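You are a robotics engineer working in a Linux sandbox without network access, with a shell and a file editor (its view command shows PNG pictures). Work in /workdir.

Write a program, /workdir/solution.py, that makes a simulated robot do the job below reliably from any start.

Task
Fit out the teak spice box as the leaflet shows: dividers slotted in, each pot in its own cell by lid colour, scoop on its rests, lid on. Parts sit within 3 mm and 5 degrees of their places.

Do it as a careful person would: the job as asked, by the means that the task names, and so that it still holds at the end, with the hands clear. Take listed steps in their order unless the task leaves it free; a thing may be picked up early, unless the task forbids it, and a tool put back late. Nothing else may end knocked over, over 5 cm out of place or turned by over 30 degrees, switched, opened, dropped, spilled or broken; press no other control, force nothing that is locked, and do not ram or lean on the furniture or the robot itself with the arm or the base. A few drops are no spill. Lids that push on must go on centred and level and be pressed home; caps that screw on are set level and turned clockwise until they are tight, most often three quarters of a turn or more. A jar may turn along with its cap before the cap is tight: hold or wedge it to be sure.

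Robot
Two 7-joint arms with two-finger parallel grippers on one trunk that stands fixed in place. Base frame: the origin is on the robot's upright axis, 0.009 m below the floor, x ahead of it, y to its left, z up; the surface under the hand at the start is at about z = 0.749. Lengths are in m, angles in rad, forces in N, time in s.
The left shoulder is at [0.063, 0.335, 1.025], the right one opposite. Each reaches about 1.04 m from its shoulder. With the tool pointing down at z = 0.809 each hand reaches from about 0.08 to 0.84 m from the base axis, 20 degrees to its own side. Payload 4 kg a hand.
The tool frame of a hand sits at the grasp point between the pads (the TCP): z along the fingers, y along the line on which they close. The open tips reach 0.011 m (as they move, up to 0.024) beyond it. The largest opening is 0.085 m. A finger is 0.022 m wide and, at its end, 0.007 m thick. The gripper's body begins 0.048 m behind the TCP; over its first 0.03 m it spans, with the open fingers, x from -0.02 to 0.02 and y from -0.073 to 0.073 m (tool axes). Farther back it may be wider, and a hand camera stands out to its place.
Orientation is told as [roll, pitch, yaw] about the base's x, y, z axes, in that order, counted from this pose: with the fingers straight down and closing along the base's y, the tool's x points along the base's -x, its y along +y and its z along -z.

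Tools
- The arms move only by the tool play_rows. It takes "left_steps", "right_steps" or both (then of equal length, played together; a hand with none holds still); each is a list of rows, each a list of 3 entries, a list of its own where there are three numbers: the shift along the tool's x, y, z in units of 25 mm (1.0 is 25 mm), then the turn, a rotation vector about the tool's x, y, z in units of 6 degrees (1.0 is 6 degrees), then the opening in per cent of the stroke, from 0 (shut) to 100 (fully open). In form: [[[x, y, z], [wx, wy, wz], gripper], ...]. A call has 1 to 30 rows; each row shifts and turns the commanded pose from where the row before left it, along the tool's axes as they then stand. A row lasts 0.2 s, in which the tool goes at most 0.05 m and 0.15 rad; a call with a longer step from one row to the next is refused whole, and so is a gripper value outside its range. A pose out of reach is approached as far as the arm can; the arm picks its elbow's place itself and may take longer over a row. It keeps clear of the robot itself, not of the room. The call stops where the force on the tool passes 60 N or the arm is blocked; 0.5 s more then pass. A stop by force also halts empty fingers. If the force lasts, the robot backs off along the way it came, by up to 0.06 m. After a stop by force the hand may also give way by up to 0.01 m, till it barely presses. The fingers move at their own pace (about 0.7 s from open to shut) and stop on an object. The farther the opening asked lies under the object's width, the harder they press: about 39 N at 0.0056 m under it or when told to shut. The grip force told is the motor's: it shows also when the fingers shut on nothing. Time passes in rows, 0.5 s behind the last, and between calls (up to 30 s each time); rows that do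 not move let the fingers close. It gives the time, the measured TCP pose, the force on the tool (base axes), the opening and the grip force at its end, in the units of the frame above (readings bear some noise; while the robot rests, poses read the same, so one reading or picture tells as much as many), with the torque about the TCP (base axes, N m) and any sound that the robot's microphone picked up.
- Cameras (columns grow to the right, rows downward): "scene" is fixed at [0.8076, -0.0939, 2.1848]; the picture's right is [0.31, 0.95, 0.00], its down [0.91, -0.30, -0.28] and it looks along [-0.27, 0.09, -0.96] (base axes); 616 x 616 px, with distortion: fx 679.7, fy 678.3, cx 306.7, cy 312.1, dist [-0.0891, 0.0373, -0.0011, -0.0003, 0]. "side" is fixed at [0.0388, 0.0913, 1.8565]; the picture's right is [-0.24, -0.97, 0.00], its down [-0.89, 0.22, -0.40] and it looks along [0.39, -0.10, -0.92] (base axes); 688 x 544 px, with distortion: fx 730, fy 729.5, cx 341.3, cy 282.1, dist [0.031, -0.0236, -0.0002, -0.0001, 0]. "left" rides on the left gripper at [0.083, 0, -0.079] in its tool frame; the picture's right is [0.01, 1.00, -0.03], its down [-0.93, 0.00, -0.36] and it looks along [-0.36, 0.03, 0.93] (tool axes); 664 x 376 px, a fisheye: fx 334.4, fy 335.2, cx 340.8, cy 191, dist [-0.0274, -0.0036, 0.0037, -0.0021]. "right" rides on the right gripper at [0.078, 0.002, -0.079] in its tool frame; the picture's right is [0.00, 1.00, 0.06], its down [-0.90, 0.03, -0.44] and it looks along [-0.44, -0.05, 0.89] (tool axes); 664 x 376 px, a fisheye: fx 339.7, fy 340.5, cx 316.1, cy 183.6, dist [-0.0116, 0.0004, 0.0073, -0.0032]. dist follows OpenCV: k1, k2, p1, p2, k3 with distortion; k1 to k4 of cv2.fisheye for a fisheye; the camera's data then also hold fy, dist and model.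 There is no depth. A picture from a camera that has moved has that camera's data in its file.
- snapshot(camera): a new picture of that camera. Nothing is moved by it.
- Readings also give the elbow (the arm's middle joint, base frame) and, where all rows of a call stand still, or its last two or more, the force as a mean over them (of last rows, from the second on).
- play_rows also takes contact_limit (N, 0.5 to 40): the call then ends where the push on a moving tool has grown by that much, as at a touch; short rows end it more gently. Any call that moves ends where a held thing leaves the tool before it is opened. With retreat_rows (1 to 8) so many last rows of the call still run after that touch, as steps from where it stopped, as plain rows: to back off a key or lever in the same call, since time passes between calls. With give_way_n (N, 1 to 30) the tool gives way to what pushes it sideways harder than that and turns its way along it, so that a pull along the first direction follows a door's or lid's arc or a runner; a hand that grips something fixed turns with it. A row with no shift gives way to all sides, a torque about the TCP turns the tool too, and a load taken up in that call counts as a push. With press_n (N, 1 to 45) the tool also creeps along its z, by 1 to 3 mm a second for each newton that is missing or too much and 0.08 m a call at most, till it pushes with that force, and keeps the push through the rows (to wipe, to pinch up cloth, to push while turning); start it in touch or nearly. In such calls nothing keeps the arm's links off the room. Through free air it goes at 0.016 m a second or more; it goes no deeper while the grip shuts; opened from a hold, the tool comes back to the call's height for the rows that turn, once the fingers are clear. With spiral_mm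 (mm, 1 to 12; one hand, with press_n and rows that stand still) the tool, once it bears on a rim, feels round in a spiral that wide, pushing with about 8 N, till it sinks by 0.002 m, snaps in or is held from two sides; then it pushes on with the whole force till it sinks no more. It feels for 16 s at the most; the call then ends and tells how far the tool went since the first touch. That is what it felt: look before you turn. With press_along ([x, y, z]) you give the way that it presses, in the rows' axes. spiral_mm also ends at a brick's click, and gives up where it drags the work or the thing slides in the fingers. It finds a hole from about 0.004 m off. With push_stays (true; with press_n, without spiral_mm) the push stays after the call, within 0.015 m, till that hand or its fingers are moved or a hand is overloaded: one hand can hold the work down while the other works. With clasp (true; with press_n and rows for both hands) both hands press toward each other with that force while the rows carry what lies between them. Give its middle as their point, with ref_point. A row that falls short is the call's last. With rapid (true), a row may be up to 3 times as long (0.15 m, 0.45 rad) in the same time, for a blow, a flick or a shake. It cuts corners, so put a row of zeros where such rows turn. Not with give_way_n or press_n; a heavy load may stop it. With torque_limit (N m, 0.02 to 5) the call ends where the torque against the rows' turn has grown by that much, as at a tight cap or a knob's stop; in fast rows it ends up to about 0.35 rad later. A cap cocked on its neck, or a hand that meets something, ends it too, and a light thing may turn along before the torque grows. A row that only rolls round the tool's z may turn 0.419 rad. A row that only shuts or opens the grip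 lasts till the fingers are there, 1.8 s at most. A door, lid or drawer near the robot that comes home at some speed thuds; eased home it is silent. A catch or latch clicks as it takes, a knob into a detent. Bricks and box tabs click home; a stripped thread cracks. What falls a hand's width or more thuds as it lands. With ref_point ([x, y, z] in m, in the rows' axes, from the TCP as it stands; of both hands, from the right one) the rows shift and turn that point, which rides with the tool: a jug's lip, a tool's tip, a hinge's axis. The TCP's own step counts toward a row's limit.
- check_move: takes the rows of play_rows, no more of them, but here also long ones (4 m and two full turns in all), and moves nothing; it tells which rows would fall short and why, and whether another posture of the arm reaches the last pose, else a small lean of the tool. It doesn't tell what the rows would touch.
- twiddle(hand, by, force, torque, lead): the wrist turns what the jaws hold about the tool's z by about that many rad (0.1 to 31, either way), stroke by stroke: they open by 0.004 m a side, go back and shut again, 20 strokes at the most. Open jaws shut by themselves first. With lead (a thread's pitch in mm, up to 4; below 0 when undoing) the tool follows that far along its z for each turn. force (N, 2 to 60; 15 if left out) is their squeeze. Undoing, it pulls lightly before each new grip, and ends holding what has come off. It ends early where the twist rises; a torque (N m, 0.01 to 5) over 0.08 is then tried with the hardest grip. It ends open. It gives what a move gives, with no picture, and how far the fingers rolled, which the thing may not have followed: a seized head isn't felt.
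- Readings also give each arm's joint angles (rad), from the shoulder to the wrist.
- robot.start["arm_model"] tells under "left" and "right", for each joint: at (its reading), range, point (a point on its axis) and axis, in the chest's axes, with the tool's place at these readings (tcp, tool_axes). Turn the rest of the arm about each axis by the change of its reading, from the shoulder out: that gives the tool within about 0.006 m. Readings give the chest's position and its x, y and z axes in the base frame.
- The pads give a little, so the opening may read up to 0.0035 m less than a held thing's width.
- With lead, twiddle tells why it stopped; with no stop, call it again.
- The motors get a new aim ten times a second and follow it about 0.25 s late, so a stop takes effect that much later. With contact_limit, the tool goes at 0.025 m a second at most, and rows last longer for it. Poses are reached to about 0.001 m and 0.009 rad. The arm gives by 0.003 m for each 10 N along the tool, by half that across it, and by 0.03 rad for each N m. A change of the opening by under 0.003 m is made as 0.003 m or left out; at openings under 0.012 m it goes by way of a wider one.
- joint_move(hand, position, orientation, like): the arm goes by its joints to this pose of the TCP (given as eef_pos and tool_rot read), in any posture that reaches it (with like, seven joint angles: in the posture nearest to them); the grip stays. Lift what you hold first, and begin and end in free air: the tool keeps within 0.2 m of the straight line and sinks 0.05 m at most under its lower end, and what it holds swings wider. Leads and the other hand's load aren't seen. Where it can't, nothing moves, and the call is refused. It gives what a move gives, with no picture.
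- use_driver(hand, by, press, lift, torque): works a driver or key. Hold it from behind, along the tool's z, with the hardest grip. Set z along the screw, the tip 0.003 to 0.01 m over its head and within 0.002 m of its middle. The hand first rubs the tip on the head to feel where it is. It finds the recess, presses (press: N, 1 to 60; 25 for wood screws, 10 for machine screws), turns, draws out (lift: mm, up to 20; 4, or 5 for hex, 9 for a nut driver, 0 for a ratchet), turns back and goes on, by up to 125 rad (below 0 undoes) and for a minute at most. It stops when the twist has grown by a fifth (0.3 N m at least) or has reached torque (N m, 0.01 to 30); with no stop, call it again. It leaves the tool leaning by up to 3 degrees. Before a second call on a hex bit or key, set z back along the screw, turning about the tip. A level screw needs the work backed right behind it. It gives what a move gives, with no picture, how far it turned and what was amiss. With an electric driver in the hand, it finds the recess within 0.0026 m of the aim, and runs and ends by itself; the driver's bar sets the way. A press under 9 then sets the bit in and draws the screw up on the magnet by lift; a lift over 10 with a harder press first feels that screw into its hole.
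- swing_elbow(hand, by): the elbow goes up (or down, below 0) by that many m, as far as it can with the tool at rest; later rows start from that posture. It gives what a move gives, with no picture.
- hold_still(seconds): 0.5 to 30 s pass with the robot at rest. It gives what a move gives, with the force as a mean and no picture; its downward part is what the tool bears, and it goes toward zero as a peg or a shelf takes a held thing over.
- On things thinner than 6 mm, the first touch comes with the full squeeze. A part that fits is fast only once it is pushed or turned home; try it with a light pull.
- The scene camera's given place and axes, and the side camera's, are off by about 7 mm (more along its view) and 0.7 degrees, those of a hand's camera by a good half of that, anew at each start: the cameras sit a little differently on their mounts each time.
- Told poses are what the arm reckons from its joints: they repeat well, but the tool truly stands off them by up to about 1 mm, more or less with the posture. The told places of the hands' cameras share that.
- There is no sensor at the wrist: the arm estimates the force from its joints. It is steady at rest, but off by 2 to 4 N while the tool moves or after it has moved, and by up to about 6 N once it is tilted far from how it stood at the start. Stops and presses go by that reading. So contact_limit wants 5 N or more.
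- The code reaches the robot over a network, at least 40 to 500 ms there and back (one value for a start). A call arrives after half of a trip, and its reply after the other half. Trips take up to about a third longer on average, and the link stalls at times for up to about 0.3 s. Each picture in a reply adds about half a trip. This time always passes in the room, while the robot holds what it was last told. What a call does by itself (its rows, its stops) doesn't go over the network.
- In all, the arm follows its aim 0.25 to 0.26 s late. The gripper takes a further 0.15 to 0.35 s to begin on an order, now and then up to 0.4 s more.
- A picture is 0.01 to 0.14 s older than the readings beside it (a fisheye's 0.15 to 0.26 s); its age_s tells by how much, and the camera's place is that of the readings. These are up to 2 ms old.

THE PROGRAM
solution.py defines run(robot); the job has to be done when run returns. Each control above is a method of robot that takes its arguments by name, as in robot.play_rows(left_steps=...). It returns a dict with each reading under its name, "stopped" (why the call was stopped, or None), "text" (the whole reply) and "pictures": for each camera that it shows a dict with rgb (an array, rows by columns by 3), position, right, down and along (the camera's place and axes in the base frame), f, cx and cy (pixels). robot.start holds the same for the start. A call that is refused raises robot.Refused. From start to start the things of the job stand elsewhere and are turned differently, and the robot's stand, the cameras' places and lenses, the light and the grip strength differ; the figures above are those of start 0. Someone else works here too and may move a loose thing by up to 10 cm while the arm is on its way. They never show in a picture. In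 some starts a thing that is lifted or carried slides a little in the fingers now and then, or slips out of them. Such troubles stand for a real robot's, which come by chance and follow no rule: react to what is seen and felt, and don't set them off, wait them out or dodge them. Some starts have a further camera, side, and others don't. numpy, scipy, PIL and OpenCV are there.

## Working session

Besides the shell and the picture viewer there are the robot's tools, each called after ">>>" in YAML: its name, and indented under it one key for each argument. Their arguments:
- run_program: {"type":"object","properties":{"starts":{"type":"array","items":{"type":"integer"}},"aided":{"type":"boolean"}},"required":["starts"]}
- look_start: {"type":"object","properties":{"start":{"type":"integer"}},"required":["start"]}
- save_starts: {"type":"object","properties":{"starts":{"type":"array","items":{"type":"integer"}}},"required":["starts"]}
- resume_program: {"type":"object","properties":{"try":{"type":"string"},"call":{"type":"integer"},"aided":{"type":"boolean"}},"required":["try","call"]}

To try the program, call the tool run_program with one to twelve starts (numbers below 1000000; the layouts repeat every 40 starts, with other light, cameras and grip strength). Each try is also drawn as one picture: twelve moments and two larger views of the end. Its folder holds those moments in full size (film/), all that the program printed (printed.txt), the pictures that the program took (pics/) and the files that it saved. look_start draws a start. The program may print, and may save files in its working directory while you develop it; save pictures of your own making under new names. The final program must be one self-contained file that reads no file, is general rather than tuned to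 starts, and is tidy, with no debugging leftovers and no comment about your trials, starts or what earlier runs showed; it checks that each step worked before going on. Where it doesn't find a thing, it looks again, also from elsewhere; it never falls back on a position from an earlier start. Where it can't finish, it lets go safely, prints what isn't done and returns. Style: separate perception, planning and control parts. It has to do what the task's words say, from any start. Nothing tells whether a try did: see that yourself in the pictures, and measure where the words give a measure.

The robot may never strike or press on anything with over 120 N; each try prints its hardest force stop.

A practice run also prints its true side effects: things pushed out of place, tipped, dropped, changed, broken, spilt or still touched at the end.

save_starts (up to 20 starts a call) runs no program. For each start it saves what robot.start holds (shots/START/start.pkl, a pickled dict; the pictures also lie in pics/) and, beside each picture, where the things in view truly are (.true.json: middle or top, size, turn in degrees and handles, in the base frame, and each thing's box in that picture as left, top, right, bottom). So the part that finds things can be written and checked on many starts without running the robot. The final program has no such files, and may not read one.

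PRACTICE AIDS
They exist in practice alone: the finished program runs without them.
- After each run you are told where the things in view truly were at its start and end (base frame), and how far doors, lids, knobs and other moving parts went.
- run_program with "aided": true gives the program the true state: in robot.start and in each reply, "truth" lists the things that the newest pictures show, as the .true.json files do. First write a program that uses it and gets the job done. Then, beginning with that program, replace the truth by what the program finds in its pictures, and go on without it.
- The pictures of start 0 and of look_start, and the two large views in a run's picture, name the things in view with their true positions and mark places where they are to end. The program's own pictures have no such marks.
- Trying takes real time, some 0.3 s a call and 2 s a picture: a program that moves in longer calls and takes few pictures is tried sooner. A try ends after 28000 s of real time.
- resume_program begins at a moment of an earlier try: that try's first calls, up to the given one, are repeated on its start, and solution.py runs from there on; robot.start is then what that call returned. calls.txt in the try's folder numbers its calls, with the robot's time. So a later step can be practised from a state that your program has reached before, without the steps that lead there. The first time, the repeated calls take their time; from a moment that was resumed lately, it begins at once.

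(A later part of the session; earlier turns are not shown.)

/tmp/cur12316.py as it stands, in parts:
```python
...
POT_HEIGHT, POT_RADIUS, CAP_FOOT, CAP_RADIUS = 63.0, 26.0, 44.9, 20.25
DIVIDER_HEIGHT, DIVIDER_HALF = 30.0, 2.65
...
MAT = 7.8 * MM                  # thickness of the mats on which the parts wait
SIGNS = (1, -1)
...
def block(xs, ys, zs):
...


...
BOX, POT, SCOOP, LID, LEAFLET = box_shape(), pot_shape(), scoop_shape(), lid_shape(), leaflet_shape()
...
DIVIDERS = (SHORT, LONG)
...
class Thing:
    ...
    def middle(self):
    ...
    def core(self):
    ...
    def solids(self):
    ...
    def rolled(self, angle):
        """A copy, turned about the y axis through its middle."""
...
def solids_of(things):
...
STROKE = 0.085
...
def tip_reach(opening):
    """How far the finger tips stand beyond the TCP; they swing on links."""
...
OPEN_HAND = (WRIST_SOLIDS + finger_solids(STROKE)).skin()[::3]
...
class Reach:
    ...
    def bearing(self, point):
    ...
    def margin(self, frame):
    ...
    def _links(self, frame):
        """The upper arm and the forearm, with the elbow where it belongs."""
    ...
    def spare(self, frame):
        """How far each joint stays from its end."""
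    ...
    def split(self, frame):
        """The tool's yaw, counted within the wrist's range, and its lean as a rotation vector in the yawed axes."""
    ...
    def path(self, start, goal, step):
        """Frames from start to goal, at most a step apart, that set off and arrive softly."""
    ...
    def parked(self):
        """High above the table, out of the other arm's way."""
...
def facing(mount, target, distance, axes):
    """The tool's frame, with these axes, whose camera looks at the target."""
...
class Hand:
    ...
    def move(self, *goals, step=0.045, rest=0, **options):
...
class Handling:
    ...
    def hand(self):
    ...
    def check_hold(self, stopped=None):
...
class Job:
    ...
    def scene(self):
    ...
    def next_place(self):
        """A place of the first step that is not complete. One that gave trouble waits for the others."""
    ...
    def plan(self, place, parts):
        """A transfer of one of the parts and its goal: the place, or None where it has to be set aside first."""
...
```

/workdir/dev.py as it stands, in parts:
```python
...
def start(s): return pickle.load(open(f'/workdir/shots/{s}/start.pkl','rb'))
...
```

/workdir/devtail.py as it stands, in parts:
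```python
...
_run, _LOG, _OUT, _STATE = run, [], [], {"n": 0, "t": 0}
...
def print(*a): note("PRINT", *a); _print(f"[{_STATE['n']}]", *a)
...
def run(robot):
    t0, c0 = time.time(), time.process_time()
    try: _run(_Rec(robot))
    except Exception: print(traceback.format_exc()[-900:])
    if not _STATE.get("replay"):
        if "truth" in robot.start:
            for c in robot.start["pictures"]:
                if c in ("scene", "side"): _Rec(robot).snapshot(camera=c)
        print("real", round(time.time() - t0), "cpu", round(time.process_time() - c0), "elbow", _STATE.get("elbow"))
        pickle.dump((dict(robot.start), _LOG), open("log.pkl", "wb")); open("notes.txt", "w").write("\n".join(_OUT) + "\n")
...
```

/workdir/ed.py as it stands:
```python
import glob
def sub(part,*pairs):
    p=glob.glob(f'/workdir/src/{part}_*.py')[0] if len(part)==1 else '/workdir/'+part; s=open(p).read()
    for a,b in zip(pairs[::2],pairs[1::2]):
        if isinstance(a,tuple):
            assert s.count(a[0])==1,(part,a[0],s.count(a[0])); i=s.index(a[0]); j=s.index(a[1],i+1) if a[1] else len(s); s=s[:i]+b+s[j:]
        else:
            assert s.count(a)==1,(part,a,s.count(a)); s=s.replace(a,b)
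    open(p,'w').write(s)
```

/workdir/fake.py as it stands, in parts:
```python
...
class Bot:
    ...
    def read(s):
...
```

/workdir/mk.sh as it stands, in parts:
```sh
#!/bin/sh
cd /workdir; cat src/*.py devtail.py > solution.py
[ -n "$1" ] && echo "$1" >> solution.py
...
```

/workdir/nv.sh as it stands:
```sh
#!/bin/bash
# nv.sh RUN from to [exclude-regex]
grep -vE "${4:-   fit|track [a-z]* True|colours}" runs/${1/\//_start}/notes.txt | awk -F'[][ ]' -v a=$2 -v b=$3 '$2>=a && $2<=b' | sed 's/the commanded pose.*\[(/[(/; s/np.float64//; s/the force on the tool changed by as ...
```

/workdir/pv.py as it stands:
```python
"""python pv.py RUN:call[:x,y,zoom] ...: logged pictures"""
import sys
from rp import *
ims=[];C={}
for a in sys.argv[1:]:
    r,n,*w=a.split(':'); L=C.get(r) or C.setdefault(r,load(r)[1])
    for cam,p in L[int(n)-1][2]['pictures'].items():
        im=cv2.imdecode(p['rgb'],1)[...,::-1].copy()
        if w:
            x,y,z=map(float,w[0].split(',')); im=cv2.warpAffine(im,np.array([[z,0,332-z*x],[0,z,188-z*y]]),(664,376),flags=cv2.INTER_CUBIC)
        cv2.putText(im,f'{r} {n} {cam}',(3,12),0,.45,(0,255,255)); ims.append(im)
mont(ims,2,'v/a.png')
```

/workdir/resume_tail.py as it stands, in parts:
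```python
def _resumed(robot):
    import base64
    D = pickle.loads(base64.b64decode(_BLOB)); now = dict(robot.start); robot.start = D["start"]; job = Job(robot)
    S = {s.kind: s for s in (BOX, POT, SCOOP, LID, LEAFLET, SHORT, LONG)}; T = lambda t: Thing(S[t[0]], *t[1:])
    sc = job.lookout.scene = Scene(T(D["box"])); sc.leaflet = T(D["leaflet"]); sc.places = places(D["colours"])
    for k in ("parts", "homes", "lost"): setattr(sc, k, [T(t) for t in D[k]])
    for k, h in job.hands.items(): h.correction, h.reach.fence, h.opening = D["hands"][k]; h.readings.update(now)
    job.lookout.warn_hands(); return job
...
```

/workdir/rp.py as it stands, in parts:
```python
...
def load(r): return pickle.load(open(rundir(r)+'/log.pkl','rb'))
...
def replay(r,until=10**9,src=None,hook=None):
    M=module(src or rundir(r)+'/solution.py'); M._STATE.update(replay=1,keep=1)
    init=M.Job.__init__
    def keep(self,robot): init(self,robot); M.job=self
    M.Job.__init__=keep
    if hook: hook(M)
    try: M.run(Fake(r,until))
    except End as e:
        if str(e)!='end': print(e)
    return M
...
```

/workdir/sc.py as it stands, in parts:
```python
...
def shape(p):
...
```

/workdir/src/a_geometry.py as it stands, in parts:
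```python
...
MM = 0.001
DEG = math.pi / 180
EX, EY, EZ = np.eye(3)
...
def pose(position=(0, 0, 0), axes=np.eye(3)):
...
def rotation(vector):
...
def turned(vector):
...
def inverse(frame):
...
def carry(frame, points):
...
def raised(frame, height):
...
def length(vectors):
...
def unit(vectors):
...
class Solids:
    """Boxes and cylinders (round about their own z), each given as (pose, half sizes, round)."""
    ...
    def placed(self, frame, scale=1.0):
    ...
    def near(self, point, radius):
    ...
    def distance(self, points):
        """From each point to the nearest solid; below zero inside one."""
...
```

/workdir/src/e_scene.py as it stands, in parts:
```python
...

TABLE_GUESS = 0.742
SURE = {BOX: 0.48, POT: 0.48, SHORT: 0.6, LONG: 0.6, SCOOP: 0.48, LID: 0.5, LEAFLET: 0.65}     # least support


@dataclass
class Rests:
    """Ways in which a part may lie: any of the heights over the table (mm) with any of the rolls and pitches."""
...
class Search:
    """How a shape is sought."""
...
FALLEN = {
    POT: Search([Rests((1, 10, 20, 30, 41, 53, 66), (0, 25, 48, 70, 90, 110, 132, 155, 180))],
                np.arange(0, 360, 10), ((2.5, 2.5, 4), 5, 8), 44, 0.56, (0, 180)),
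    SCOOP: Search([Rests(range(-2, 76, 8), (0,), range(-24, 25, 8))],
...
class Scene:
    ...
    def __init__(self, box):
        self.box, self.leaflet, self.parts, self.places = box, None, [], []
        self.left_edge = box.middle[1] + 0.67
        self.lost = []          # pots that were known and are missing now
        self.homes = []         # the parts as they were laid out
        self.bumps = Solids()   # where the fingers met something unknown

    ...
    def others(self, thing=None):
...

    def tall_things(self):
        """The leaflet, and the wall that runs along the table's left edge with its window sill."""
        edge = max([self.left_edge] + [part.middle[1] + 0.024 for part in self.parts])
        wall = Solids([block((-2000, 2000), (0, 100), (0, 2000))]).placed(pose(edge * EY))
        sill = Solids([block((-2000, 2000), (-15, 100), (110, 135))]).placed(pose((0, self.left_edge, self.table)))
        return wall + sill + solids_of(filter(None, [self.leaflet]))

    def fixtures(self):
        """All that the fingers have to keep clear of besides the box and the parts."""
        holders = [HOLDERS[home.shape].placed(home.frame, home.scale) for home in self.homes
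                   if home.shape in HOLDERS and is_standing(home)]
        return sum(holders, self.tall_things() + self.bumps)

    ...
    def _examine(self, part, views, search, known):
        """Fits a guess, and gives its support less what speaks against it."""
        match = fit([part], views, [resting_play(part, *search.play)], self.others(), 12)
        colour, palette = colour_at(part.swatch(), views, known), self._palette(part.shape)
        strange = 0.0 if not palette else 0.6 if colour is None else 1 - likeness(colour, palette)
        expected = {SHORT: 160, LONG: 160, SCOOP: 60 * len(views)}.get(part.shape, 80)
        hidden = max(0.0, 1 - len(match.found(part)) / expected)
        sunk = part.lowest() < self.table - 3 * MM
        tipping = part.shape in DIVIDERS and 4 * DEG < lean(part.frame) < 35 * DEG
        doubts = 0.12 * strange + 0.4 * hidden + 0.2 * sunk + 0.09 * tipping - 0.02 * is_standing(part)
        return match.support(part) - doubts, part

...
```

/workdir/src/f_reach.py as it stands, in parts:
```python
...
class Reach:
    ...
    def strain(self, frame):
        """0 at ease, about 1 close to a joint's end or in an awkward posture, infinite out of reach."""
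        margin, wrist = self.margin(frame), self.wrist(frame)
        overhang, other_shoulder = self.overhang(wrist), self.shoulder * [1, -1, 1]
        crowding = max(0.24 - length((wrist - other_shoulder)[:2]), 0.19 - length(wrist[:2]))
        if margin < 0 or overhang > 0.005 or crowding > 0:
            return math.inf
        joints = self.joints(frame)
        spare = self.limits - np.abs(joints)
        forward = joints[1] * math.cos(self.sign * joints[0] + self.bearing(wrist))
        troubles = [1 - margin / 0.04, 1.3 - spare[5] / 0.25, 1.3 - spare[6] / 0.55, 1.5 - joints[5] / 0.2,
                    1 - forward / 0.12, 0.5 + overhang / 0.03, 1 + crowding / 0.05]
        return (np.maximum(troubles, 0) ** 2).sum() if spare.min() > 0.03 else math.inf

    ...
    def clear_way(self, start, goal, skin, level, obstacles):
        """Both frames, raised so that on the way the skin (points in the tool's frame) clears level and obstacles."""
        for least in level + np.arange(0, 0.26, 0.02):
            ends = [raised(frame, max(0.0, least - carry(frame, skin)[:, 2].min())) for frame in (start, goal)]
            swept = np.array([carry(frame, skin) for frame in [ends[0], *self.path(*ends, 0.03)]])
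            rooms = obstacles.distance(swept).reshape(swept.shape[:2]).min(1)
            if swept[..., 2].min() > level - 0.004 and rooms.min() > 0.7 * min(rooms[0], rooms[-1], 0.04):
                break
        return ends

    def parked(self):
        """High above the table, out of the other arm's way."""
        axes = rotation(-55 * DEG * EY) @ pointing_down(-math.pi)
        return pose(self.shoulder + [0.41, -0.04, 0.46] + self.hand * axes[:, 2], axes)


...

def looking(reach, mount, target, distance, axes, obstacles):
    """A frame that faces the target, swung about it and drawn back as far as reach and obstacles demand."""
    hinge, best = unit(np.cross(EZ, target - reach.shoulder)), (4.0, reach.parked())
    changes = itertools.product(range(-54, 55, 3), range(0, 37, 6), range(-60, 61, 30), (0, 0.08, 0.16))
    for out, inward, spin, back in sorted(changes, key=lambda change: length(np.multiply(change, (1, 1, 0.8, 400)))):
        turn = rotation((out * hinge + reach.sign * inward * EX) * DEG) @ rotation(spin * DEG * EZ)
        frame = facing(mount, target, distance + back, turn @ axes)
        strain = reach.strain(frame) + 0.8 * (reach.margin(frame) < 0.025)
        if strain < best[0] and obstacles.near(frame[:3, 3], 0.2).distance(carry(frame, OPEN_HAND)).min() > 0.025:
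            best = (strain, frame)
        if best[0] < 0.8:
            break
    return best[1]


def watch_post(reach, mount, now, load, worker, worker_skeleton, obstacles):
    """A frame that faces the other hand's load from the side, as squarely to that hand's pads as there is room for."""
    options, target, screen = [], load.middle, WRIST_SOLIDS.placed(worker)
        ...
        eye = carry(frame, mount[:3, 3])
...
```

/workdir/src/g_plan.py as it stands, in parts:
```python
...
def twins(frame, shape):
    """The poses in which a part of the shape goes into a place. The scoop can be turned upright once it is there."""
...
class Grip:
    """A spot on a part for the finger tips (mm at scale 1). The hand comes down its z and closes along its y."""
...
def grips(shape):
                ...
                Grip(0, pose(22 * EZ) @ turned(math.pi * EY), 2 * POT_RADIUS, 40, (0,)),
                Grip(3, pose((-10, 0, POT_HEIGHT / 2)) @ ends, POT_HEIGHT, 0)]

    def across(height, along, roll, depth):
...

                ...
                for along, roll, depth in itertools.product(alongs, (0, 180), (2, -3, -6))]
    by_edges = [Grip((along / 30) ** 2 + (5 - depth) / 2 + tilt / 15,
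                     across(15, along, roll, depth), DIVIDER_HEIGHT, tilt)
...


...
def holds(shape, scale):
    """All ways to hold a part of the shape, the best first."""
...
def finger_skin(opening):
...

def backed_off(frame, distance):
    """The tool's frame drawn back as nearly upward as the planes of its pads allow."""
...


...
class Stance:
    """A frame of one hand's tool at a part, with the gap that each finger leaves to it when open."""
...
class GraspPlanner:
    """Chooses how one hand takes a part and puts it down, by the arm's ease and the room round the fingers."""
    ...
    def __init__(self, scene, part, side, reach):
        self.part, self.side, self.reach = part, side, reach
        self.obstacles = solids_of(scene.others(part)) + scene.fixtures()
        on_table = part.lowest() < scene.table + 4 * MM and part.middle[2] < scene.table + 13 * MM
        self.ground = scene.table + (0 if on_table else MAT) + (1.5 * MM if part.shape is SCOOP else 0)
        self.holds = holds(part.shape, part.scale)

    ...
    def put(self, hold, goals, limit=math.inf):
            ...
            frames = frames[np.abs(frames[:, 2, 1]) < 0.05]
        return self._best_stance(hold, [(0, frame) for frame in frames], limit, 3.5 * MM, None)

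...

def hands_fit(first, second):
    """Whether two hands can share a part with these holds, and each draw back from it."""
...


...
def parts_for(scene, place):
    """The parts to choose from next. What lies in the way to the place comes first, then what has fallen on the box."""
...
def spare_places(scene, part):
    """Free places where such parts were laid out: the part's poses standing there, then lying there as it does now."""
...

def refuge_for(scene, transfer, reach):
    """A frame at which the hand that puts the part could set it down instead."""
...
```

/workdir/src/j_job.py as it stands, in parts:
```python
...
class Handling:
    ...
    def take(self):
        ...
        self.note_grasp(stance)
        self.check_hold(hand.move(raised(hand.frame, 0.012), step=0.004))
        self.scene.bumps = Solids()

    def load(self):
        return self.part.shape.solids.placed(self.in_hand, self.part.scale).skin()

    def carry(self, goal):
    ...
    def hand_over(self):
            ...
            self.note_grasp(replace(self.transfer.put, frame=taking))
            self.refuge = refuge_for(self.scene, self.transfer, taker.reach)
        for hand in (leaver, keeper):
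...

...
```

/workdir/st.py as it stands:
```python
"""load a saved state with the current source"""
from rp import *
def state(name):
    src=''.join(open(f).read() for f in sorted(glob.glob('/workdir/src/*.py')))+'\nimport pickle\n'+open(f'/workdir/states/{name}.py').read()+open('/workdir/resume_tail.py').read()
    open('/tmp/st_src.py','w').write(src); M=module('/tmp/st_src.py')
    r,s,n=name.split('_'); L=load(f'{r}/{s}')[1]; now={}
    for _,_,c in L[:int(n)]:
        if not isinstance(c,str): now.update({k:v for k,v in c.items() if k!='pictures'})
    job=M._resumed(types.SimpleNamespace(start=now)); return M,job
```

```bash
cd /workdir && grep -n "def rolled" -A6 src/b_shapes.py; grep -n "def lowest" -A3 src/b_shapes.py; sed -n 225,236p src/b_shapes.py; (python mkstate.py 033/251 125 & python mkstate.py 033/249 173; wait); ./nv.sh 033/245 196 360 "   fit|colours|track|lose|RESULT|inserted" | head -60; grep -n "STOP\|TEXT\|REFUSED" runs/033_start245/notes.txt | grep -v "as much as" | cut -c1-200
```

```text
204:    def rolled(self, angle):
205-        """A copy, turned about the y axis through its middle."""
206-        middle = pose(carry(inverse(self.frame), self.middle))
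207-        return replace(self, frame=self.frame @ middle @ turned(angle * EY) @ inverse(middle))
208-
209-
210-def solids_of(things):
191:    def lowest(self):
192-        return self.solids().skin()[:, 2].min()
193-
194-    def swatch(self):


def finger_solids(opening):
    inner, tip, solids = opening / 2 / MM, tip_reach(opening) / MM, []
    for sign in SIGNS:
        solids += [block((-11, 11), (sign * inner, sign * (inner + 7)), (tip - 38, tip)),
                   block((-9, 9), (sign * inner, sign * (inner + 12.5)), (tip - 38, tip - 10)),
                   block((-17, 17), (sign * inner, sign * (inner + 32)), (-48, tip - 38))]
    return Solids(solids)


WRIST_SOLIDS = Solids([block((-20, 20), (-73, 73), (-78, -48)), drum(45, -330, -78),
[197 475s] width 38.5 of 39.1 err [ 0.03 -0.11 0.96 -0.29 -0.09 -0.42] force [1.1, 0.4, -1.8]
[200 480s] STOP stopped in row 1 (left hand): the held thing left the tool; [('left', [1.2, 0.5, -1.9])]
[203 486s] PRINT red pot: it is not between the fingers
[203 486s] survey [0.72 0.46 0.86] cpu 62
[215 518s] lead pot 0.65 [726.7 672.3 772. ] lean 87.9 x [-0.07 -0.06 -1. ] z [-0.88 0.47 0.04]
[215 518s] inspect [0.73 0.67 0.77] pot
[218 547s] SHORT left [-21.2 -4.9 -0.66 0.26 -0.37 -0. ] [0.72 0.61 1.1 ] [-0.2 1.03 0.74 0.06 -0.29 1.87 -1.98]
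[223 564s] STOP stopped in row 12 (left hand): the arm was blocked (upper arm on something outside); [('left', [0.2, 2.0, -2.0])]
[223 564s] TEXT the left upper arm leant on something, up to 61 N
[225 568s] add pot 0.57 [726.7 670.8 774. ] lean 89.1 x [-0.02 -0.01 -1. ] z [-0.88 0.48 0.02] red [166.65 64.11 52.43]
[225 568s] ===== red pot
[225 568s] PRINT red pot: there is no way to take it
[225 568s] survey [0.73 0.67 0.77] cpu 96
[235 602s] lead pot 0.62 [727.4 671.5 774.2] lean 90.8 x [ 0.01 -0.01 -1. ] z [-0.89 0.46 -0.01]
[235 602s] inspect [0.73 0.67 0.77] pot
[252 658s] survey [0.62 0.02 0.77] cpu 126
[260 688s] survey [0.6 0.32 0.77] cpu 145
[269 730s] survey [ 0.6 -0.28 0.77] cpu 163
[279 775s] lead pot 0.51 [675.8 -42.4 840.6] lean 141.0 x [ 0.13 -0.77 -0.63] z [-0.13 0.61 -0.78]
[279 775s] lead pot 0.49 [624.2 -47.7 835.3] lean 132.7 x [-0.1 0.67 -0.73] z [ 0.16 -0.72 -0.68]
[279 775s] inspect [ 0.68 -0.04 0.84] pot
[285 804s] inspect [ 0.62 -0.05 0.84] pot
[292 835s] survey [0.7 0.58 0.77] cpu 198
[301 872s] lead pot 0.63 [727.2 672.1 773.9] lean 90.1 x [ 0. -0. -1.] z [-0.88 0.47 -0. ]
[301 872s] inspect [0.73 0.67 0.77] pot
[317 926s] survey [0.95 0.44 0.77] cpu 229
[325 957s] survey [ 0.7 -0.54 0.77] cpu 245
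[335 1002s] survey [ 0.95 -0.4 0.77] cpu 259
[344 1044s] lead pot 0.60 [ 720.1 -121.4 842. ] lean 176.7 x [-1. -0. 0.03] z [-0.03 0.05 -1. ]
[344 1044s] inspect [ 0.72 -0.12 0.84] pot
[350 1077s] ===== red pot
[350 1077s] PRINT red pot: it was not found
[350 1077s] survey [0.62 0.02 0.77] cpu 290
[360 1118s] survey [0.6 0.32 0.77] cpu 310
127:[200 480s] STOP stopped in row 1 (left hand): the held thing left the tool; the commanded pose is now the measured one [('left', [1.2, 0.5, -1.9])]
142:[223 564s] STOP stopped in row 12 (left hand): the arm was blocked (upper arm on something outside); the commanded pose is now the measured one [('left', [0.2, 2.0, -2.0])]
143:[223 564s] TEXT the left upper arm leant on something, up to 61 N
374:[664 1921s] STOP stopped in row 1 (left hand): the arm was blocked (upper arm on something outside); the commanded pose is now the measured one [('left', [-0.2, 2.5, -3.6])]
375:[664 1921s] TEXT the left upper arm leant on something, up to 77 N
376:[665 1928s] TEXT the left upper arm leant on something, up to 42 N
396:[724 2163s] STOP stopped in row 1 (left hand): the arm was blocked (upper arm on something outside); the commanded pose is now the measured one [('left', [1.5, -2.1, -1.9])]
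397:[724 2163s] TEXT the left upper arm leant on something, up to 51 N
398:[725 2170s] TEXT the left upper arm leant on something, up to 22 N
399:[733 2181s] STOP stopped in row 7 (left hand): the arm was blocked (upper arm on something outside); the commanded pose is now the measured one [('left', [3.7, -1.7, 0.6])]
400:[733 2181s] TEXT the left upper arm leant on something, up to 67 N
401:[734 2186s] TEXT the left upper arm leant on something, up to 31 N
413:[761 2272s] STOP stopped in row 3 (left hand): the arm was blocked; the commanded pose is now the measured one [('left', [1.8, -0.9, -2.4])]
414:[761 2272s] TEXT the left upper arm leant on something, up to 18 N
415:[762 2275s] TEXT the left upper arm leant on something, up to 7 N
490:[980 3126s] STOP stopped in row 13 (left hand): the arm was blocked (upper arm on something outside); the commanded pose is now the measured one [('left', [1.9, 1.7, -0.5])]
491:[980 3126s] TEXT the left upper arm leant on something, up to 67 N
492:[981 3130s] TEXT the left upper arm leant on something, up to 34 N
500:[1005 3201s] STOP stopped in row 6 (left hand): the arm was blocked (upper arm on something outside); the commanded pose is now the measured one [('left', [-0.8, -1.0, 3.5])]
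501:[1005 3201s] TEXT the left upper arm leant on something, up to 69 N
502:[1006 3206s] TEXT the left upper arm leant on something, up to 46 N
```

```bash
cd /workdir && python jl.py 033/245 215 225; python jl.py 033/245 661 665;  python jl.py 033/245 722 725;python jl.py 033/245 731 734; python jl.py 033/245 978 981; python pv.py 033/245:210 033/245:215 033/245:219 033/245:222 033/245:225 033/245:301
```

```text
216 play_ l 11 [0.723 0.61  0.895] [ 0.36  0.26 -0.7 ] q [ 0.01  1.08  0.75  0.79 -0.27  1.21 -1.98] el [0.43 0.33 1.22] 
218 play_ l 11 [0.702 0.605 1.104] [ 0.37  0.26 -0.7 ] q [-0.2   1.03  0.74  0.06 -0.29  1.87 -1.98] el [0.41 0.41 1.24] 
219 play_ l 27 [0.71  0.609 1.104] [-0.38  0.28 -2.72] q [-0.17  0.99  0.63  0.18 -0.15  1.76 -0.06] el [0.41 0.4  1.25] 
220 play_ l 11 [0.712 0.61  0.894] [-0.39  0.29 -2.73] q [ 0.03  1.    0.66  0.97 -0.15  1.03 -0.11] el [0.42 0.32 1.25] 
222 play_ l 12 [0.711 0.61  1.104] [-0.39  0.29 -2.73] q [-0.14  0.96  0.67  0.26 -0.17  1.7  -0.04] el [0.4  0.39 1.26] 
223 play_ l 12 [0.709 0.593 1.113] [-0.31  0.08  2.79] q [-0.24  0.92  0.47  0.25 -0.23  1.73  0.76] el [0.38 0.42 1.28] STOP
224 joint l 0 [0.708 0.638 0.904] [-0.18 -0.26  1.72] q [-0.19  0.96  0.45  0.88 -0.18  1.11  1.92] el [0.4  0.4  1.26] like [-0.16  0.96  0.5   0.9  -0.23  1.09  1.94] 
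661 play_ l 5 [0.684 0.605 1.104] [-0.38  0.19 -2.71] q [-0.2   1.03  1.28  0.04 -0.82  1.94 -0.02] el [0.42 0.41 1.23] 
662 joint l 0 [0.723 0.614 0.899] [-0.38  0.19 -2.7 ] q [-0.1   1.09  0.49  0.64 -0.04  1.32 -0.15] el [0.43 0.38 1.22] like [-0.1   1.09  0.46  0.66 -0.01  1.31 -0.17] 
664 play_ l 11 [0.727 0.605 0.909] [-0.38  0.2  -2.72] q [-0.26  1.07 -0.14  0.63  0.55  1.37 -0.35] el [0.41 0.43 1.23] STOP
665 joint l 0 [0.707 0.638 0.906] [-0.18 -0.26  1.71] q [-0.19  0.95  0.44  0.89 -0.17  1.1   1.92] el [0.4  0.4  1.27] like [-0.16  0.96  0.5   0.9  -0.23  1.1   1.94] 
722 play_ l 5 [0.723 0.61  0.898] [ 0.37  0.27 -0.71] q [-0.06  1.04  0.49  0.78 -0.01  1.19 -2.09] el [0.42 0.36 1.24] 
724 play_ l 11 [0.732 0.594 0.907] [ 0.38  0.26 -0.73] q [-0.27  1.03 -0.23  0.76  0.66  1.28 -2.37] el [0.4  0.43 1.24] STOP
725 joint l 0 [0.711 0.609 0.896] [-0.38  0.29 -2.72] q [-0.03  0.96  0.48  0.97  0.04  1.03 -0.22] el [0.41 0.35 1.26] like [-0.02  0.97  0.5   0.98  0.02  1.03 -0.21] 
731 joint l 0 [0.712 0.612 1.104] [-0.35  0.21 -2.98] q [-0.21  0.93  0.39  0.29 -0.01  1.67  0.2 ] el [0.39 0.41 1.28] like [-0.18  0.9   0.46  0.37 -0.07  1.63  0.2 ] 
732 joint l 0 [0.711 0.613 1.103] [-0.35  0.2  -3.01] q [-0.22  0.92  0.38  0.3  -0.01  1.66  0.23] el [0.39 0.41 1.28] like [-0.19  0.9   0.46  0.37 -0.08  1.62  0.24] 
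733 play_ l 23 [0.712 0.601 1.114] [-0.32  0.12  2.92] q [-0.27  0.94  0.3   0.19 -0.05  1.74  0.6 ] el [0.39 0.43 1.27] STOP
734 joint l 0 [0.708 0.638 0.906] [-0.18 -0.26  1.71] q [-0.18  0.96  0.45  0.88 -0.18  1.11  1.93] el [0.4  0.4  1.27] like [-0.16  0.96  0.5   0.9  -0.23  1.1   1.94] 
979 play_ l 11 [0.711 0.608 1.104] [-0.38  0.28 -2.73] q [-0.13  0.97  0.75  0.26 -0.25  1.71 -0.03] el [0.41 0.38 1.26] 
980 play_ l 23 [0.7   0.606 1.098] [-0.28  0.01  2.64] q [-0.27  0.95  0.54  0.22 -0.31  1.78  0.95] el [0.39 0.43 1.27] STOP
981 joint l 0 [0.708 0.637 0.906] [-0.18 -0.26  1.72] q [-0.19  0.95  0.43  0.88 -0.17  1.11  1.92] el [0.4  0.4  1.27] like [-0.16  0.96  0.5   0.9  -0.23  1.1   1.94] 
```

View /workdir/v/a.png

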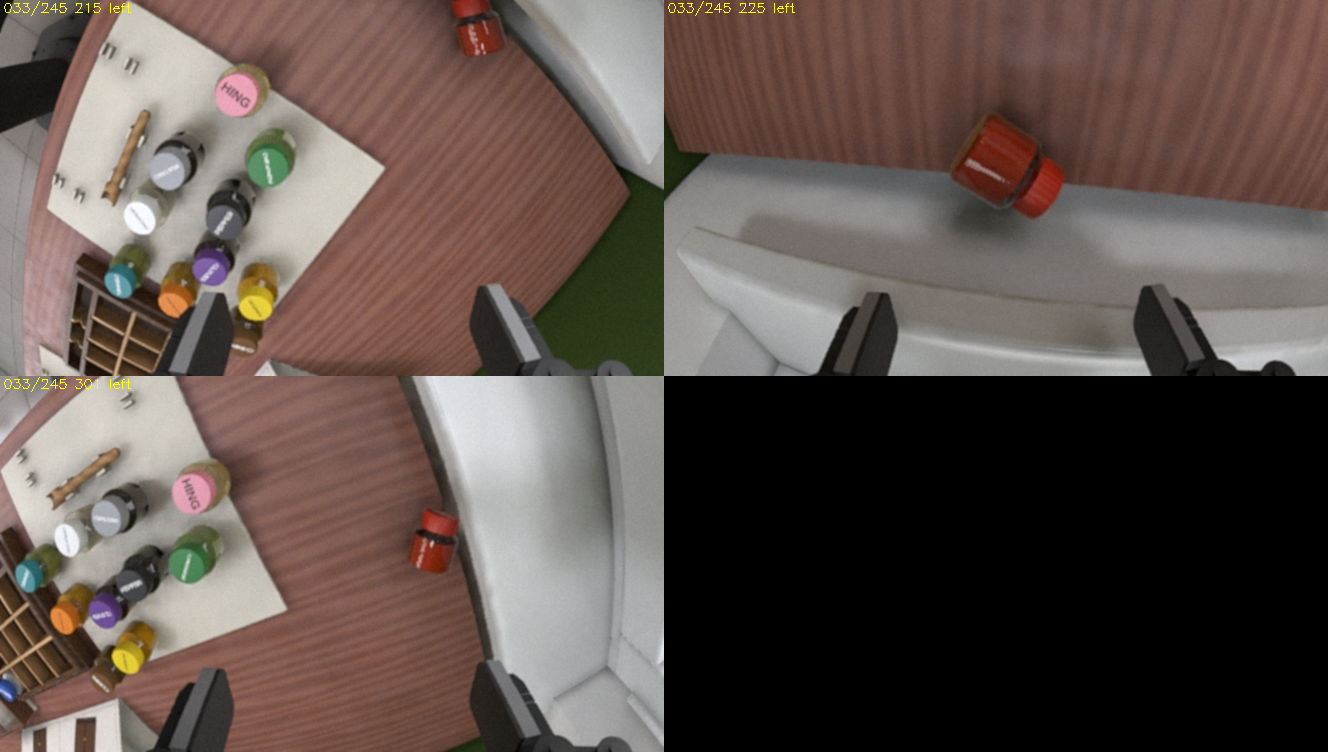

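```bash
cd /workdir && cp -r src src_v33 && python - <<'E'
from ed import sub
sub('e', "box.middle[1] + 0.67", "box.middle[1] + 0.68",
('    def tall_things(self):', '    def fixtures'), '''    def at_wall(self, *blocks):
        """The blocks, counted from the foot of the wall that runs along the table's left edge."""
        edge = max([self.left_edge] + [part.solids().skin()[:, 1].max() for part in self.parts])
        return Solids(block((-2000, 2000), *spans) for spans in blocks).placed(pose((0, edge, self.table)))

    def tall_things(self):
        """The leaflet, the wall and its window sill."""
        wall = self.at_wall(((0, 100), (0, 2000)), ((-SILL_DEPTH, 0), SILL_HEIGHTS))
        return wall + solids_of(filter(None, [self.leaflet]))

    def nook(self):
        """The space under the window sill."""
        return self.at_wall(((-SILL_DEPTH, 0), (0, SILL_HEIGHTS[0])))

''',
"TABLE_GUESS = 0.742\n", "TABLE_GUESS = 0.742\nSILL_DEPTH, SILL_HEIGHTS = 57, (112, 133)       # in mm from the wall and the table\n",
"""    POT: Search([Rests((1, 10, 20, 30, 41, 53, 66), (0, 25, 48, 70, 90, 110, 132, 155, 180))],
""", """    POT: Search([Rests((1, 10, 20, 30, 41, 53, 66), (0, 25, 48, 70, 90, 110, 132, 155, 180)), Rests((-9,), (90,))],
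""",
"        sunk = part.lowest() < self.table - 3 * MM\n", "        sunk = part.lowest() < self.table - 3 * MM and part.middle[1] < self.left_edge - 0.04\n")
sub('f', """        overhang, other_shoulder = self.overhang(wrist), self.shoulder * [1, -1, 1]
        crowding = max(0.24 - length((wrist - other_shoulder)[:2]), 0.19 - length(wrist[:2]))
        if margin < 0 or overhang > 0.005 or crowding > 0:
            return math.inf
        joints = self.joints(frame)
""", """        overhang, other_shoulder = self.overhang(wrist), self.shoulder * [1, -1, 1]
        if wrist[1] > self.fence[1]:
            overhang = max(overhang, self.overhang(self.shoulder + self._links(frame)[0]))
        crowding = max(0.24 - length((wrist - other_shoulder)[:2]), 0.19 - length(wrist[:2]))
        if margin < 0 or overhang > 0.005 or crowding > 0:
            return math.inf
        joints = self.joints(frame)
""",
('        for least in level + np.arange(0, 0.26, 0.02):', '    def parked'), '''        ways = []
        for least in level + np.arange(0, 0.26, 0.02):
            ends = [raised(frame, max(0.0, least - carry(frame, skin)[:, 2].min())) for frame in (start, goal)]
            swept = np.array([carry(frame, skin) for frame in [ends[0], *self.path(*ends, 0.03)]])
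            rooms = obstacles.distance(swept).reshape(swept.shape[:2]).min(1)
            is_above = swept[..., 2].min() > level - 0.004
            if is_above and rooms.min() > 0.7 * min(rooms[0], rooms[-1], 0.04):
                return ends
            ways.append((is_above + rooms.min() - 0.1 * least, ends))
        return max(ways, key=lambda way: way[0])[1]

''',
('def looking(', 'def watch_post'), '''def looking(reach, mount, target, distance, axes, obstacles):
    """A frame that faces the target, swung about it and drawn back as far as reach, room and a free sight demand."""
    hinge, best = unit(np.cross(EZ, target - reach.shoulder)), (4.0, reach.parked())
    changes = itertools.product(range(-54, 55, 3), range(0, 67, 6), range(-60, 61, 30), (0, 0.08, 0.16))
    for out, inward, spin, back in sorted(changes, key=lambda change: length(np.multiply(change, (1, 1, 0.8, 400)))):
        turn = rotation((out * hinge + reach.sign * inward * EX) * DEG) @ rotation(spin * DEG * EZ)
        frame = facing(mount, target, distance + back, turn @ axes)
        strain = reach.strain(frame) + 0.8 * (reach.margin(frame) < 0.025)
        sight = target + np.outer(np.arange(0.08, 0.2, 0.015), unit(carry(frame, mount[:3, 3]) - target))
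        if strain < best[0] and all(obstacles.distance(one).min() > 0.025 for one in (sight, carry(frame, OPEN_HAND))):
            best = (strain, frame)
        if best[0] < 0.8:
            break
    return best[1]


''')
sub('g', """                Grip(3, pose((-10, 0, POT_HEIGHT / 2)) @ ends, POT_HEIGHT, 0)]
""", """                Grip(3, pose((-10, 0, POT_HEIGHT / 2)) @ ends, POT_HEIGHT, 0),
                *(Grip(4, pose((short, 14, POT_HEIGHT / 2)) @ ends, POT_HEIGHT, 10) for short in (-2, 3))]
""",
"""    by_edges = [Grip((along""", """    by_faces += [Grip((along / 22) ** 2 + 2, across(15, along, roll, 14.3), 2 * DIVIDER_HALF, 20)
                 for along, roll in itertools.product(alongs, (0, 180))]
    by_edges = [Grip((along""",
('def backed_off(', '@dataclass\nclass Stance'), '''def is_level(frame):
    """Whether the tool comes from the side rather than from above."""
    return frame[2, 2] > -0.45


def backed_off(frame, distance):
    """The tool's frame drawn back as nearly upward as the planes of its pads allow, or else out from under the sill."""
    if is_level(frame):
        return frame @ pose(-(distance + SILL_DEPTH * MM) * EZ)
    return pose(distance * unit(EZ - frame[2, 1] * frame[:3, 1])) @ frame


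''',
('        self.obstacles = solids_of(scene.others(part)) + scene.fixtures()', '        self.holds = holds('), '''        self.obstacles, self.nook = solids_of(scene.others(part)) + scene.fixtures(), scene.nook()
        self.at_sill = self.nook.distance(part.core()).min() < 0.04
        on_table = self.at_sill or (part.lowest() < scene.table + 4 * MM and part.middle[2] < scene.table + 13 * MM)
        self.ground = scene.table + (0 if on_table else MAT) + (1.5 * MM if part.shape is SCOOP else 0)
''',
('        return self._best_stance(hold, [(0, frame) for frame in frames]', 'def hands_fit'), '''        return self._best_stance([Stance(0, self.side, hold, frame) for frame in frames], limit, 3.5 * MM, None)

    def take(self, hold, limit=math.inf, onward=None):
        part = self.part
        starts = twins(part.frame, POT) if part.shape is POT else [part.frame]
        options = [Stance(0, self.side, hold, start @ hold.frame) for start in starts]
        if part.shape in DIVIDERS and abs(part.frame[2, 0] * part.frame[2, 2]) > 0.05:
            options += self._askew(options[0])
        return self._best_stance(options, limit, 6 * MM, onward)

    def _askew(self, square):
        """Further stances at a leaning divider, which the fingers set right or stand up as they close."""
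        part, hold = self.part, square.hold
        pads = (tip_reach(hold.width) - 0.004) * EZ
        pivot, skews = pose(carry(square.frame, pads)), (10, 19, 28) if hold.width < 0.01 else (9,)
        options = [replace(square, cost=(skew / 14) ** 2,
                           frame=pivot @ turned(sign * skew * DEG * part.frame[:3, 1]) @ inverse(pivot) @ square.frame)
                   for skew, sign in itertools.product(skews, SIGNS)]
        slant = math.atan(part.frame[2, 0] / part.frame[2, 2])
        stood = part.rolled(slant)
        frame = raised(stood.frame, part.lowest() - stood.lowest()) @ hold.frame
        if abs(slant) < 72 * DEG and carry(frame, pads)[2] < part.middle[2]:
            options.append(replace(square, cost=0.5, frame=frame, gap=0.45 * DIVIDER_HEIGHT * MM * abs(math.sin(slant))))
        return options

    def _best_stance(self, options, limit, wanted_room, onward):
        best = Stance(math.inf)
        efforts = [(option.cost + self._effort(option.frame, onward), option) for option in options]
        for effort, option in sorted(efforts, key=lambda item: item[0]):
            if not effort < min(best.cost, limit):
                break
            room, gap = self._room(option, wanted_room)
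            cost = effort + 8 * max(0.0, 1 - room / wanted_room) ** 2 if room > -MM else math.inf
            if cost < best.cost:
                best = replace(option, cost=cost, gap=option.gap + gap)
        return best

    def _effort(self, frame, onward):
        if frame[2, 2] > -0.15 or (is_level(frame) and not self.at_sill):
            return math.inf
        reach, yaw = self.reach, self.reach.split(frame)[0]
        roll = yaw - reach.bearing(reach.wrist(frame)) + math.pi
        spin = 0.0 if onward is None else yaw - reach.split(onward)[0]
        strain = max(reach.strain(frame), reach.strain(raised(backed_off(frame, 0), self.LIFT)))
        toward_partner = max(0.0, reach.sign * frame[1, 2])
        return 2 * strain + 0.1 * roll ** 2 + 0.04 * spin ** 2 + (1 + frame[2, 2]) + 2 * toward_partner

    def _room(self, stance, wanted):
        """The least room on either side of the fingers, with the further gap that makes it largest."""
        frame, width, obstacles = stance.frame, stance.hold.width + 2 * stance.gap, self.obstacles
        if stance.cost:
            obstacles += self.part.solids()
        if not is_level(frame):
            obstacles += self.nook
        best, wrist = (-math.inf, 0.0), carry(frame, self.WRIST)
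        around = min(obstacles.near(frame[:3, 3], 0.2).distance(wrist).min(),
                     wrist[:, 2].min() - self.ground - 0.015) / 2
        close = obstacles.near(frame[:3, 3], 0.08)
        sinking = tip_reach(stance.hold.width) * frame[2, 2]
        for gap in self.GAPS[(self.GAPS <= 2 * wanted) & (width + 2 * self.GAPS < STROKE)]:
            skin = carry(frame, finger_skin(width + 2 * gap))
            lowest = skin[:, 2].min() + sinking - tip_reach(width + 2 * gap) * frame[2, 2]
            if best[0] < min(gap, wanted, around) and lowest > self.ground - 0.6 * MM:
                best = max(best, (min(gap, around, close.distance(skin).min()), gap))
        return best


''',
('def refuge_for', None), '''def refuge_for(scene, part, stance, reach):
    """A frame at which the hand could set the part down, holding it as in that stance."""
    planner = GraspPlanner(scene, part, stance.side, reach)
    spares = (planner.put(stance.hold, goals) for goals in spare_places(scene, part))
    return next((spare for spare in spares if spare.hold), stance).frame
''')
sub('j', "refuge_for(self.scene, self.transfer, taker.reach)", "refuge_for(self.scene, self.part, self.transfer.put, taker.reach)",
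"""        self.check_hold(hand.move(raised(hand.frame, 0.012), step=0.004))
        self.scene.bumps = Solids()
""", """        self.check_hold(hand.move(raised(hand.frame, 0.012), step=0.004))
        if is_level(stance.frame):
            self.check_hold(hand.move(backed_off(hand.frame, 0.035), step=0.01))
            self.refuge = refuge_for(self.scene, self.part, stance, hand.reach)
        self.scene.bumps = Solids()
""")
E
grep -n "class Solids" -A62 src/a_geometry.py; cat > t2.py <<'E'
from st import *
import time
np.set_printoptions(precision=3,suppress=True)
for name in sys.argv[1:]:
    M,job=state(name); sc=job.scene; place=job.next_place(); t=time.time()
    try:
        T,g=job.plan(place,M.parts_for(sc,place)); print(name,place.title,round(T.cost,2),bool(g),T.meeting is not None)
        for s in (T.take,T.put): print('  ',s.side,round(s.cost,2),'gap',round(s.gap*1e3,1),'w',round(s.hold.width*1e3),'z',s.frame[:3,2],(s.hold.frame[:3,3]*1e3).round(),job.hands[s.side].reach.joints(s.frame).round(2))
    except M.Mishap as e: print(name,e)
    print(round(time.time()-t),'s')
E
python t2.py 033_251_125 033_249_173
```

```text
93:class Solids:
94-    """Boxes and cylinders (round about their own z), each given as (pose, half sizes, round)."""
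95-
96-    def __init__(self, items=()):
97-        self.items = list(items)
98-        self.frames = np.array([item[0] for item in self.items]).reshape(-1, 4, 4)
99-        self.half = np.array([item[1] for item in self.items]).reshape(-1, 1, 3)
100-        self.round = np.array([item[2] for item in self.items], bool).reshape(-1, 1)
101-
102-    def __add__(self, other):
103-        return Solids(self.items + other.items)
104-
105-    def placed(self, frame, scale=1.0):
106-        return Solids((frame @ pose(own[:3, 3] * scale, own[:3, :3]), half * scale, is_round)
107-                      for own, half, is_round in self.items)
108-
109-    def near(self, point, radius):
110-        gaps = length(self.frames[:, :3, 3] - point) - length(self.half[:, 0])
111-        return Solids(itertools.compress(self.items, gaps < radius))
112-
113-    def skin(self):
114-        """Points on the solids' surfaces."""
115-        found = []
116-        for frame, half, is_round in self.items:
117-            counts = np.clip(np.ceil(half / (2.5 * MM)), 2, 7).astype(int)
118-            grid = np.stack(np.meshgrid(*[np.linspace(-1, 1, count) for count in counts]), -1).reshape(-1, 3)
119-            grid = grid[np.abs(grid).max(1) == 1]
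120-            if is_round:
121-                grid[:, :2] = unit(grid[:, :2]) * np.abs(grid[:, :2]).max(1, keepdims=True)
122-            found.append(carry(frame, grid * half))
123-        return np.vstack(found)
124-
125-    def _local(self, points):
126-        return (np.reshape(points, (1, -1, 3)) - self.frames[:, None, :3, 3]) @ self.frames[:, :3, :3]
127-
128-    def distance(self, points):
129-        """From each point to the nearest solid; below zero inside one."""
130-        local = self._local(points)
131-        excess = np.abs(local) - self.half
132-        excess[..., 0] = np.where(self.round, length(local[..., :2]) - self.half[..., 0], excess[..., 0])
133-        excess[..., 1] = np.where(self.round, -1.0, excess[..., 1])
134-        return (length(np.maximum(excess, 0)) + np.minimum(excess.max(-1), 0)).min(0, initial=1.0)
135-
136-    def hide(self, eye, points, margin):
137-        """Which points the solids, grown by the margin, hide from the eye."""
138-        start, half = self._local(eye), self.half + margin
139-        way = self._local(points) - start + 1e-12
140-        enter = (-np.sign(way) * half - start) / way
141-        leave = (np.sign(way) * half - start) / way
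142-        square = (way[..., :2] ** 2).sum(-1)
143-        middle = -(way * start)[..., :2].sum(-1) / square
144-        spread = middle ** 2 - ((start[..., :2] ** 2).sum(-1) - half[..., 0] ** 2) / square
145-        spread = np.where(self.round, np.sqrt(np.maximum(spread, 0)), np.inf)
146-        enter = np.maximum(np.maximum(enter.max(-1), middle - spread), 0)
147-        leave = np.minimum(np.minimum(leave.min(-1), middle + spread), 1)
148-        return (enter < leave).any(0)
033_251_125 left short divider 9.62 True True
   right 0.62 gap 23.8 w 5 z [-0.013  0.175 -0.985] [  0. -19.   1.] [-0.5   0.56  0.    2.37 -0.46  0.34 -0.56]
   left 0.09 gap 6.0 w 5 z [-0.172  0.03  -0.985] [-0. 13. 37.] [ 0.78  1.12  0.47  0.94 -0.49  1.34 -0.19]
27 s
033_249_173 front long divider 10.19 True True
   right 0.56 gap 23.9 w 5 z [ 0.005  0.175 -0.985] [ 0. 13.  1.] [ 1.    1.13 -0.    0.84 -0.11  1.02  0.58]
   left 0.09 gap 6.0 w 5 z [ 0.029 -0.171 -0.985] [ -0. -22.  37.] [ 0.78  0.98  0.51  1.26 -0.69  0.97  1.31]
39 s
```

```bash
cd /workdir && cat > mkres.py <<'E'
"""python mkres.py STATE[:until] ...: a resume build that picks the state by the hands' places"""
from rp import *
out=''.join(open(f).read() for f in sorted(glob.glob('src/*.py')))+open('devtail.py').read()+'\n_ALL = []\n'
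for a in sys.argv[1:]:
    name,*u=a.split(':'); r,s,n=name.split('_'); now={}; L=load(f'{r}/{s}')[1][:int(n)]
    for _,_,c in L:
        if not isinstance(c,str): now.update(c)
    last=max(i for i,(k,_,c) in enumerate(L) if k!='snapshot' and not isinstance(c,str))+1
    out+=open(f'states/{name}.py').read()+f"_ALL.append(({[float(x) for x in [*now['left_eef_pos'],*now['right_eef_pos']]]}, _BLOB, {(u or [None])[0]!r}))\n"
    print(name,'resume at',last)
out+=open('resume_tail.py').read().replace("    import base64\n","    import base64\n    _, _BLOB, _STATE['until'] = min(_ALL, key=lambda a: length(np.r_[robot.start['left_eef_pos'], robot.start['right_eef_pos']] - a[0])); _STATE['most'] = 330 if _STATE['until'] else 1400\n")
open('solution.py','w').write(out)
E
python mkres.py "033_251_125:left short divider" "033_249_173:front long divider" && python -m py_compile solution.py
```

```text
033_251_125 resume at 123
033_249_173 resume at 171
```

>>> resume_program:
  try: "033_start251"
  call: 125

```text
start 251: the program ran to its end; ended at 548 s after 44 calls; force stops 0; side effects: none; picture: runs/034_start251/film.png
truly, at the start (base frame, m): teak spice box middle [0.536, -0.084, 0.756], turned -100.0 degrees; short divider middle [0.293, -0.404, 0.757], turned 94.0 degrees; short divider middle [0.327, -0.401, 0.757], turned 94.0 degrees; short divider middle [0.361, -0.399, 0.757], turned 94.0 degrees; long divider middle [0.337, 0.236, 0.757], turned 86.0 degrees; long divider middle [0.371, 0.234, 0.757], turned -93.0 degrees; turmeric pot middle [0.621, 0.182, 0.771], turned -74.0 degrees; pepper pot middle [0.685, 0.396, 0.764], turned 105.0 degrees; chilli pot middle [0.49, 0.316, 0.771], turned 0.0 degrees; salt pot middle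 [0.53, 0.126, 0.771], turned 166.0 degrees; cardamom pot middle [0.541, 0.279, 0.771], turned -92.0 degrees; urad dal pot middle [0.586, 0.406, 0.764], turned 168.0 degrees; cloves pot middle [0.481, 0.175, 0.771], turned -95.0 degrees; toor dal pot middle [0.63, 0.246, 0.771], turned 109.0 degrees; cumin pot middle [0.456, 0.111, 0.771], turned 91.0 degrees; hing pot middle [0.464, 0.26, 0.771], turned -26.0 degrees
truly, at the end (base frame, m): teak spice box middle [0.536, -0.084, 0.756], turned -100.0 degrees; short divider middle [0.541, -0.141, 0.759], turned 170.0 degrees; short divider middle [0.561, -0.031, 0.759], turned -10.0 degrees; short divider middle [0.55, -0.086, 0.759], turned 170.0 degrees; long divider middle [0.337, 0.236, 0.757], turned 86.0 degrees; long divider middle [0.371, 0.234, 0.757], turned -93.0 degrees; turmeric pot middle [0.621, 0.182, 0.771], turned -74.0 degrees; pepper pot middle [0.685, 0.396, 0.764], turned 105.0 degrees; chilli pot middle [0.49, 0.316, 0.771], turned 0.0 degrees; salt pot middle [0.53, 0.126, 0.771], turned 166.0 degrees; cardamom pot middle [0.541, 0.279, 0.771], turned -92.0 degrees; urad dal pot middle [0.586, 0.406, 0.764], turned 168.0 degrees; cloves pot middle [0.481, 0.175, 0.771], turned -95.0 degrees; toor dal pot middle [0.63, 0.246, 0.771], turned 109.0 degrees; cumin pot middle [0.456, 0.111, 0.771], turned 91.0 degrees; hing pot middle [0.464, 0.26, 0.771], turned -26.0 degrees
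[42] dev stop
[44] not done: back long divider, front long divider, blue pot, red pot, black pot, yellow pot, orange pot, purple pot, white pot, green pot, grey pot, teal pot, pink pot, brown pot, scoop, lid
[44] real 256 cpu 71 elbow (0.3161, 13)
```

>>> resume_program:
  try: "033_start249"
  call: 173

```text
start 249: the program ran to its end; ended at 1056 s after 103 calls; force stops 0; side effects: none; picture: runs/035_start249/film.png
truly, at the start (base frame, m): teak spice box middle [0.602, -0.039, 0.765], turned -81.0 degrees; short divider middle [0.4, -0.356, 0.766], turned 83.0 degrees; short divider middle [0.429, -0.359, 0.766], turned 88.0 degrees; short divider middle [0.464, -0.352, 0.766], turned 88.0 degrees; long divider middle [0.406, 0.272, 0.766], turned -92.0 degrees; long divider middle [0.44, 0.271, 0.766], turned 88.0 degrees; turmeric pot middle [0.622, 0.383, 0.781], turned -45.0 degrees; pepper pot middle [0.617, 0.316, 0.781], turned 126.0 degrees; chilli pot middle [0.702, 0.239, 0.781], turned 28.0 degrees; salt pot middle [0.687, 0.171, 0.781], turned -34.0 degrees; cardamom pot middle [0.684, 0.296, 0.781], turned 91.0 degrees; urad dal pot middle [0.545, 0.381, 0.781], turned -47.0 degrees; cloves pot middle [0.695, 0.355, 0.781], turned 63.0 degrees; toor dal pot middle [0.619, 0.148, 0.781], turned -49.0 degrees; cumin pot middle [0.554, 0.239, 0.781], turned 65.0 degrees; hing pot middle [0.545, 0.314, 0.781], turned -61.0 degrees
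truly, at the end (base frame, m): teak spice box middle [0.602, -0.039, 0.765], turned -81.0 degrees; short divider middle [0.626, -0.092, 0.768], turned 9.0 degrees; short divider middle [0.616, -0.037, 0.768], turned 9.0 degrees; short divider middle [0.607, 0.019, 0.768], turned 9.0 degrees; long divider middle [0.588, -0.041, 0.768], turned 100.0 degrees; long divider middle [0.644, -0.033, 0.768], turned 99.0 degrees; turmeric pot middle [0.622, 0.383, 0.781], turned -45.0 degrees; pepper pot middle [0.617, 0.316, 0.781], turned 126.0 degrees; chilli pot middle [0.703, 0.239, 0.781], turned 28.0 degrees; salt pot middle [0.688, 0.171, 0.781], turned -34.0 degrees; cardamom pot middle [0.684, 0.296, 0.781], turned 91.0 degrees; urad dal pot middle [0.546, 0.381, 0.781], turned -47.0 degrees; cloves pot middle [0.696, 0.354, 0.781], turned 63.0 degrees; toor dal pot middle [0.619, 0.148, 0.781], turned -49.0 degrees; cumin pot middle [0.555, 0.239, 0.781], turned 65.0 degrees; hing pot middle [0.546, 0.314, 0.781], turned -61.0 degrees
[11] front long divider: it is not between the fingers
[38] front long divider: it is not between the fingers
[100] dev stop
[103] not done: blue pot, red pot, black pot, yellow pot, orange pot, purple pot, white pot, green pot, grey pot, teal pot, pink pot, brown pot, scoop, lid
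[103] real 819 cpu 357 elbow (0.3539, 54)
```

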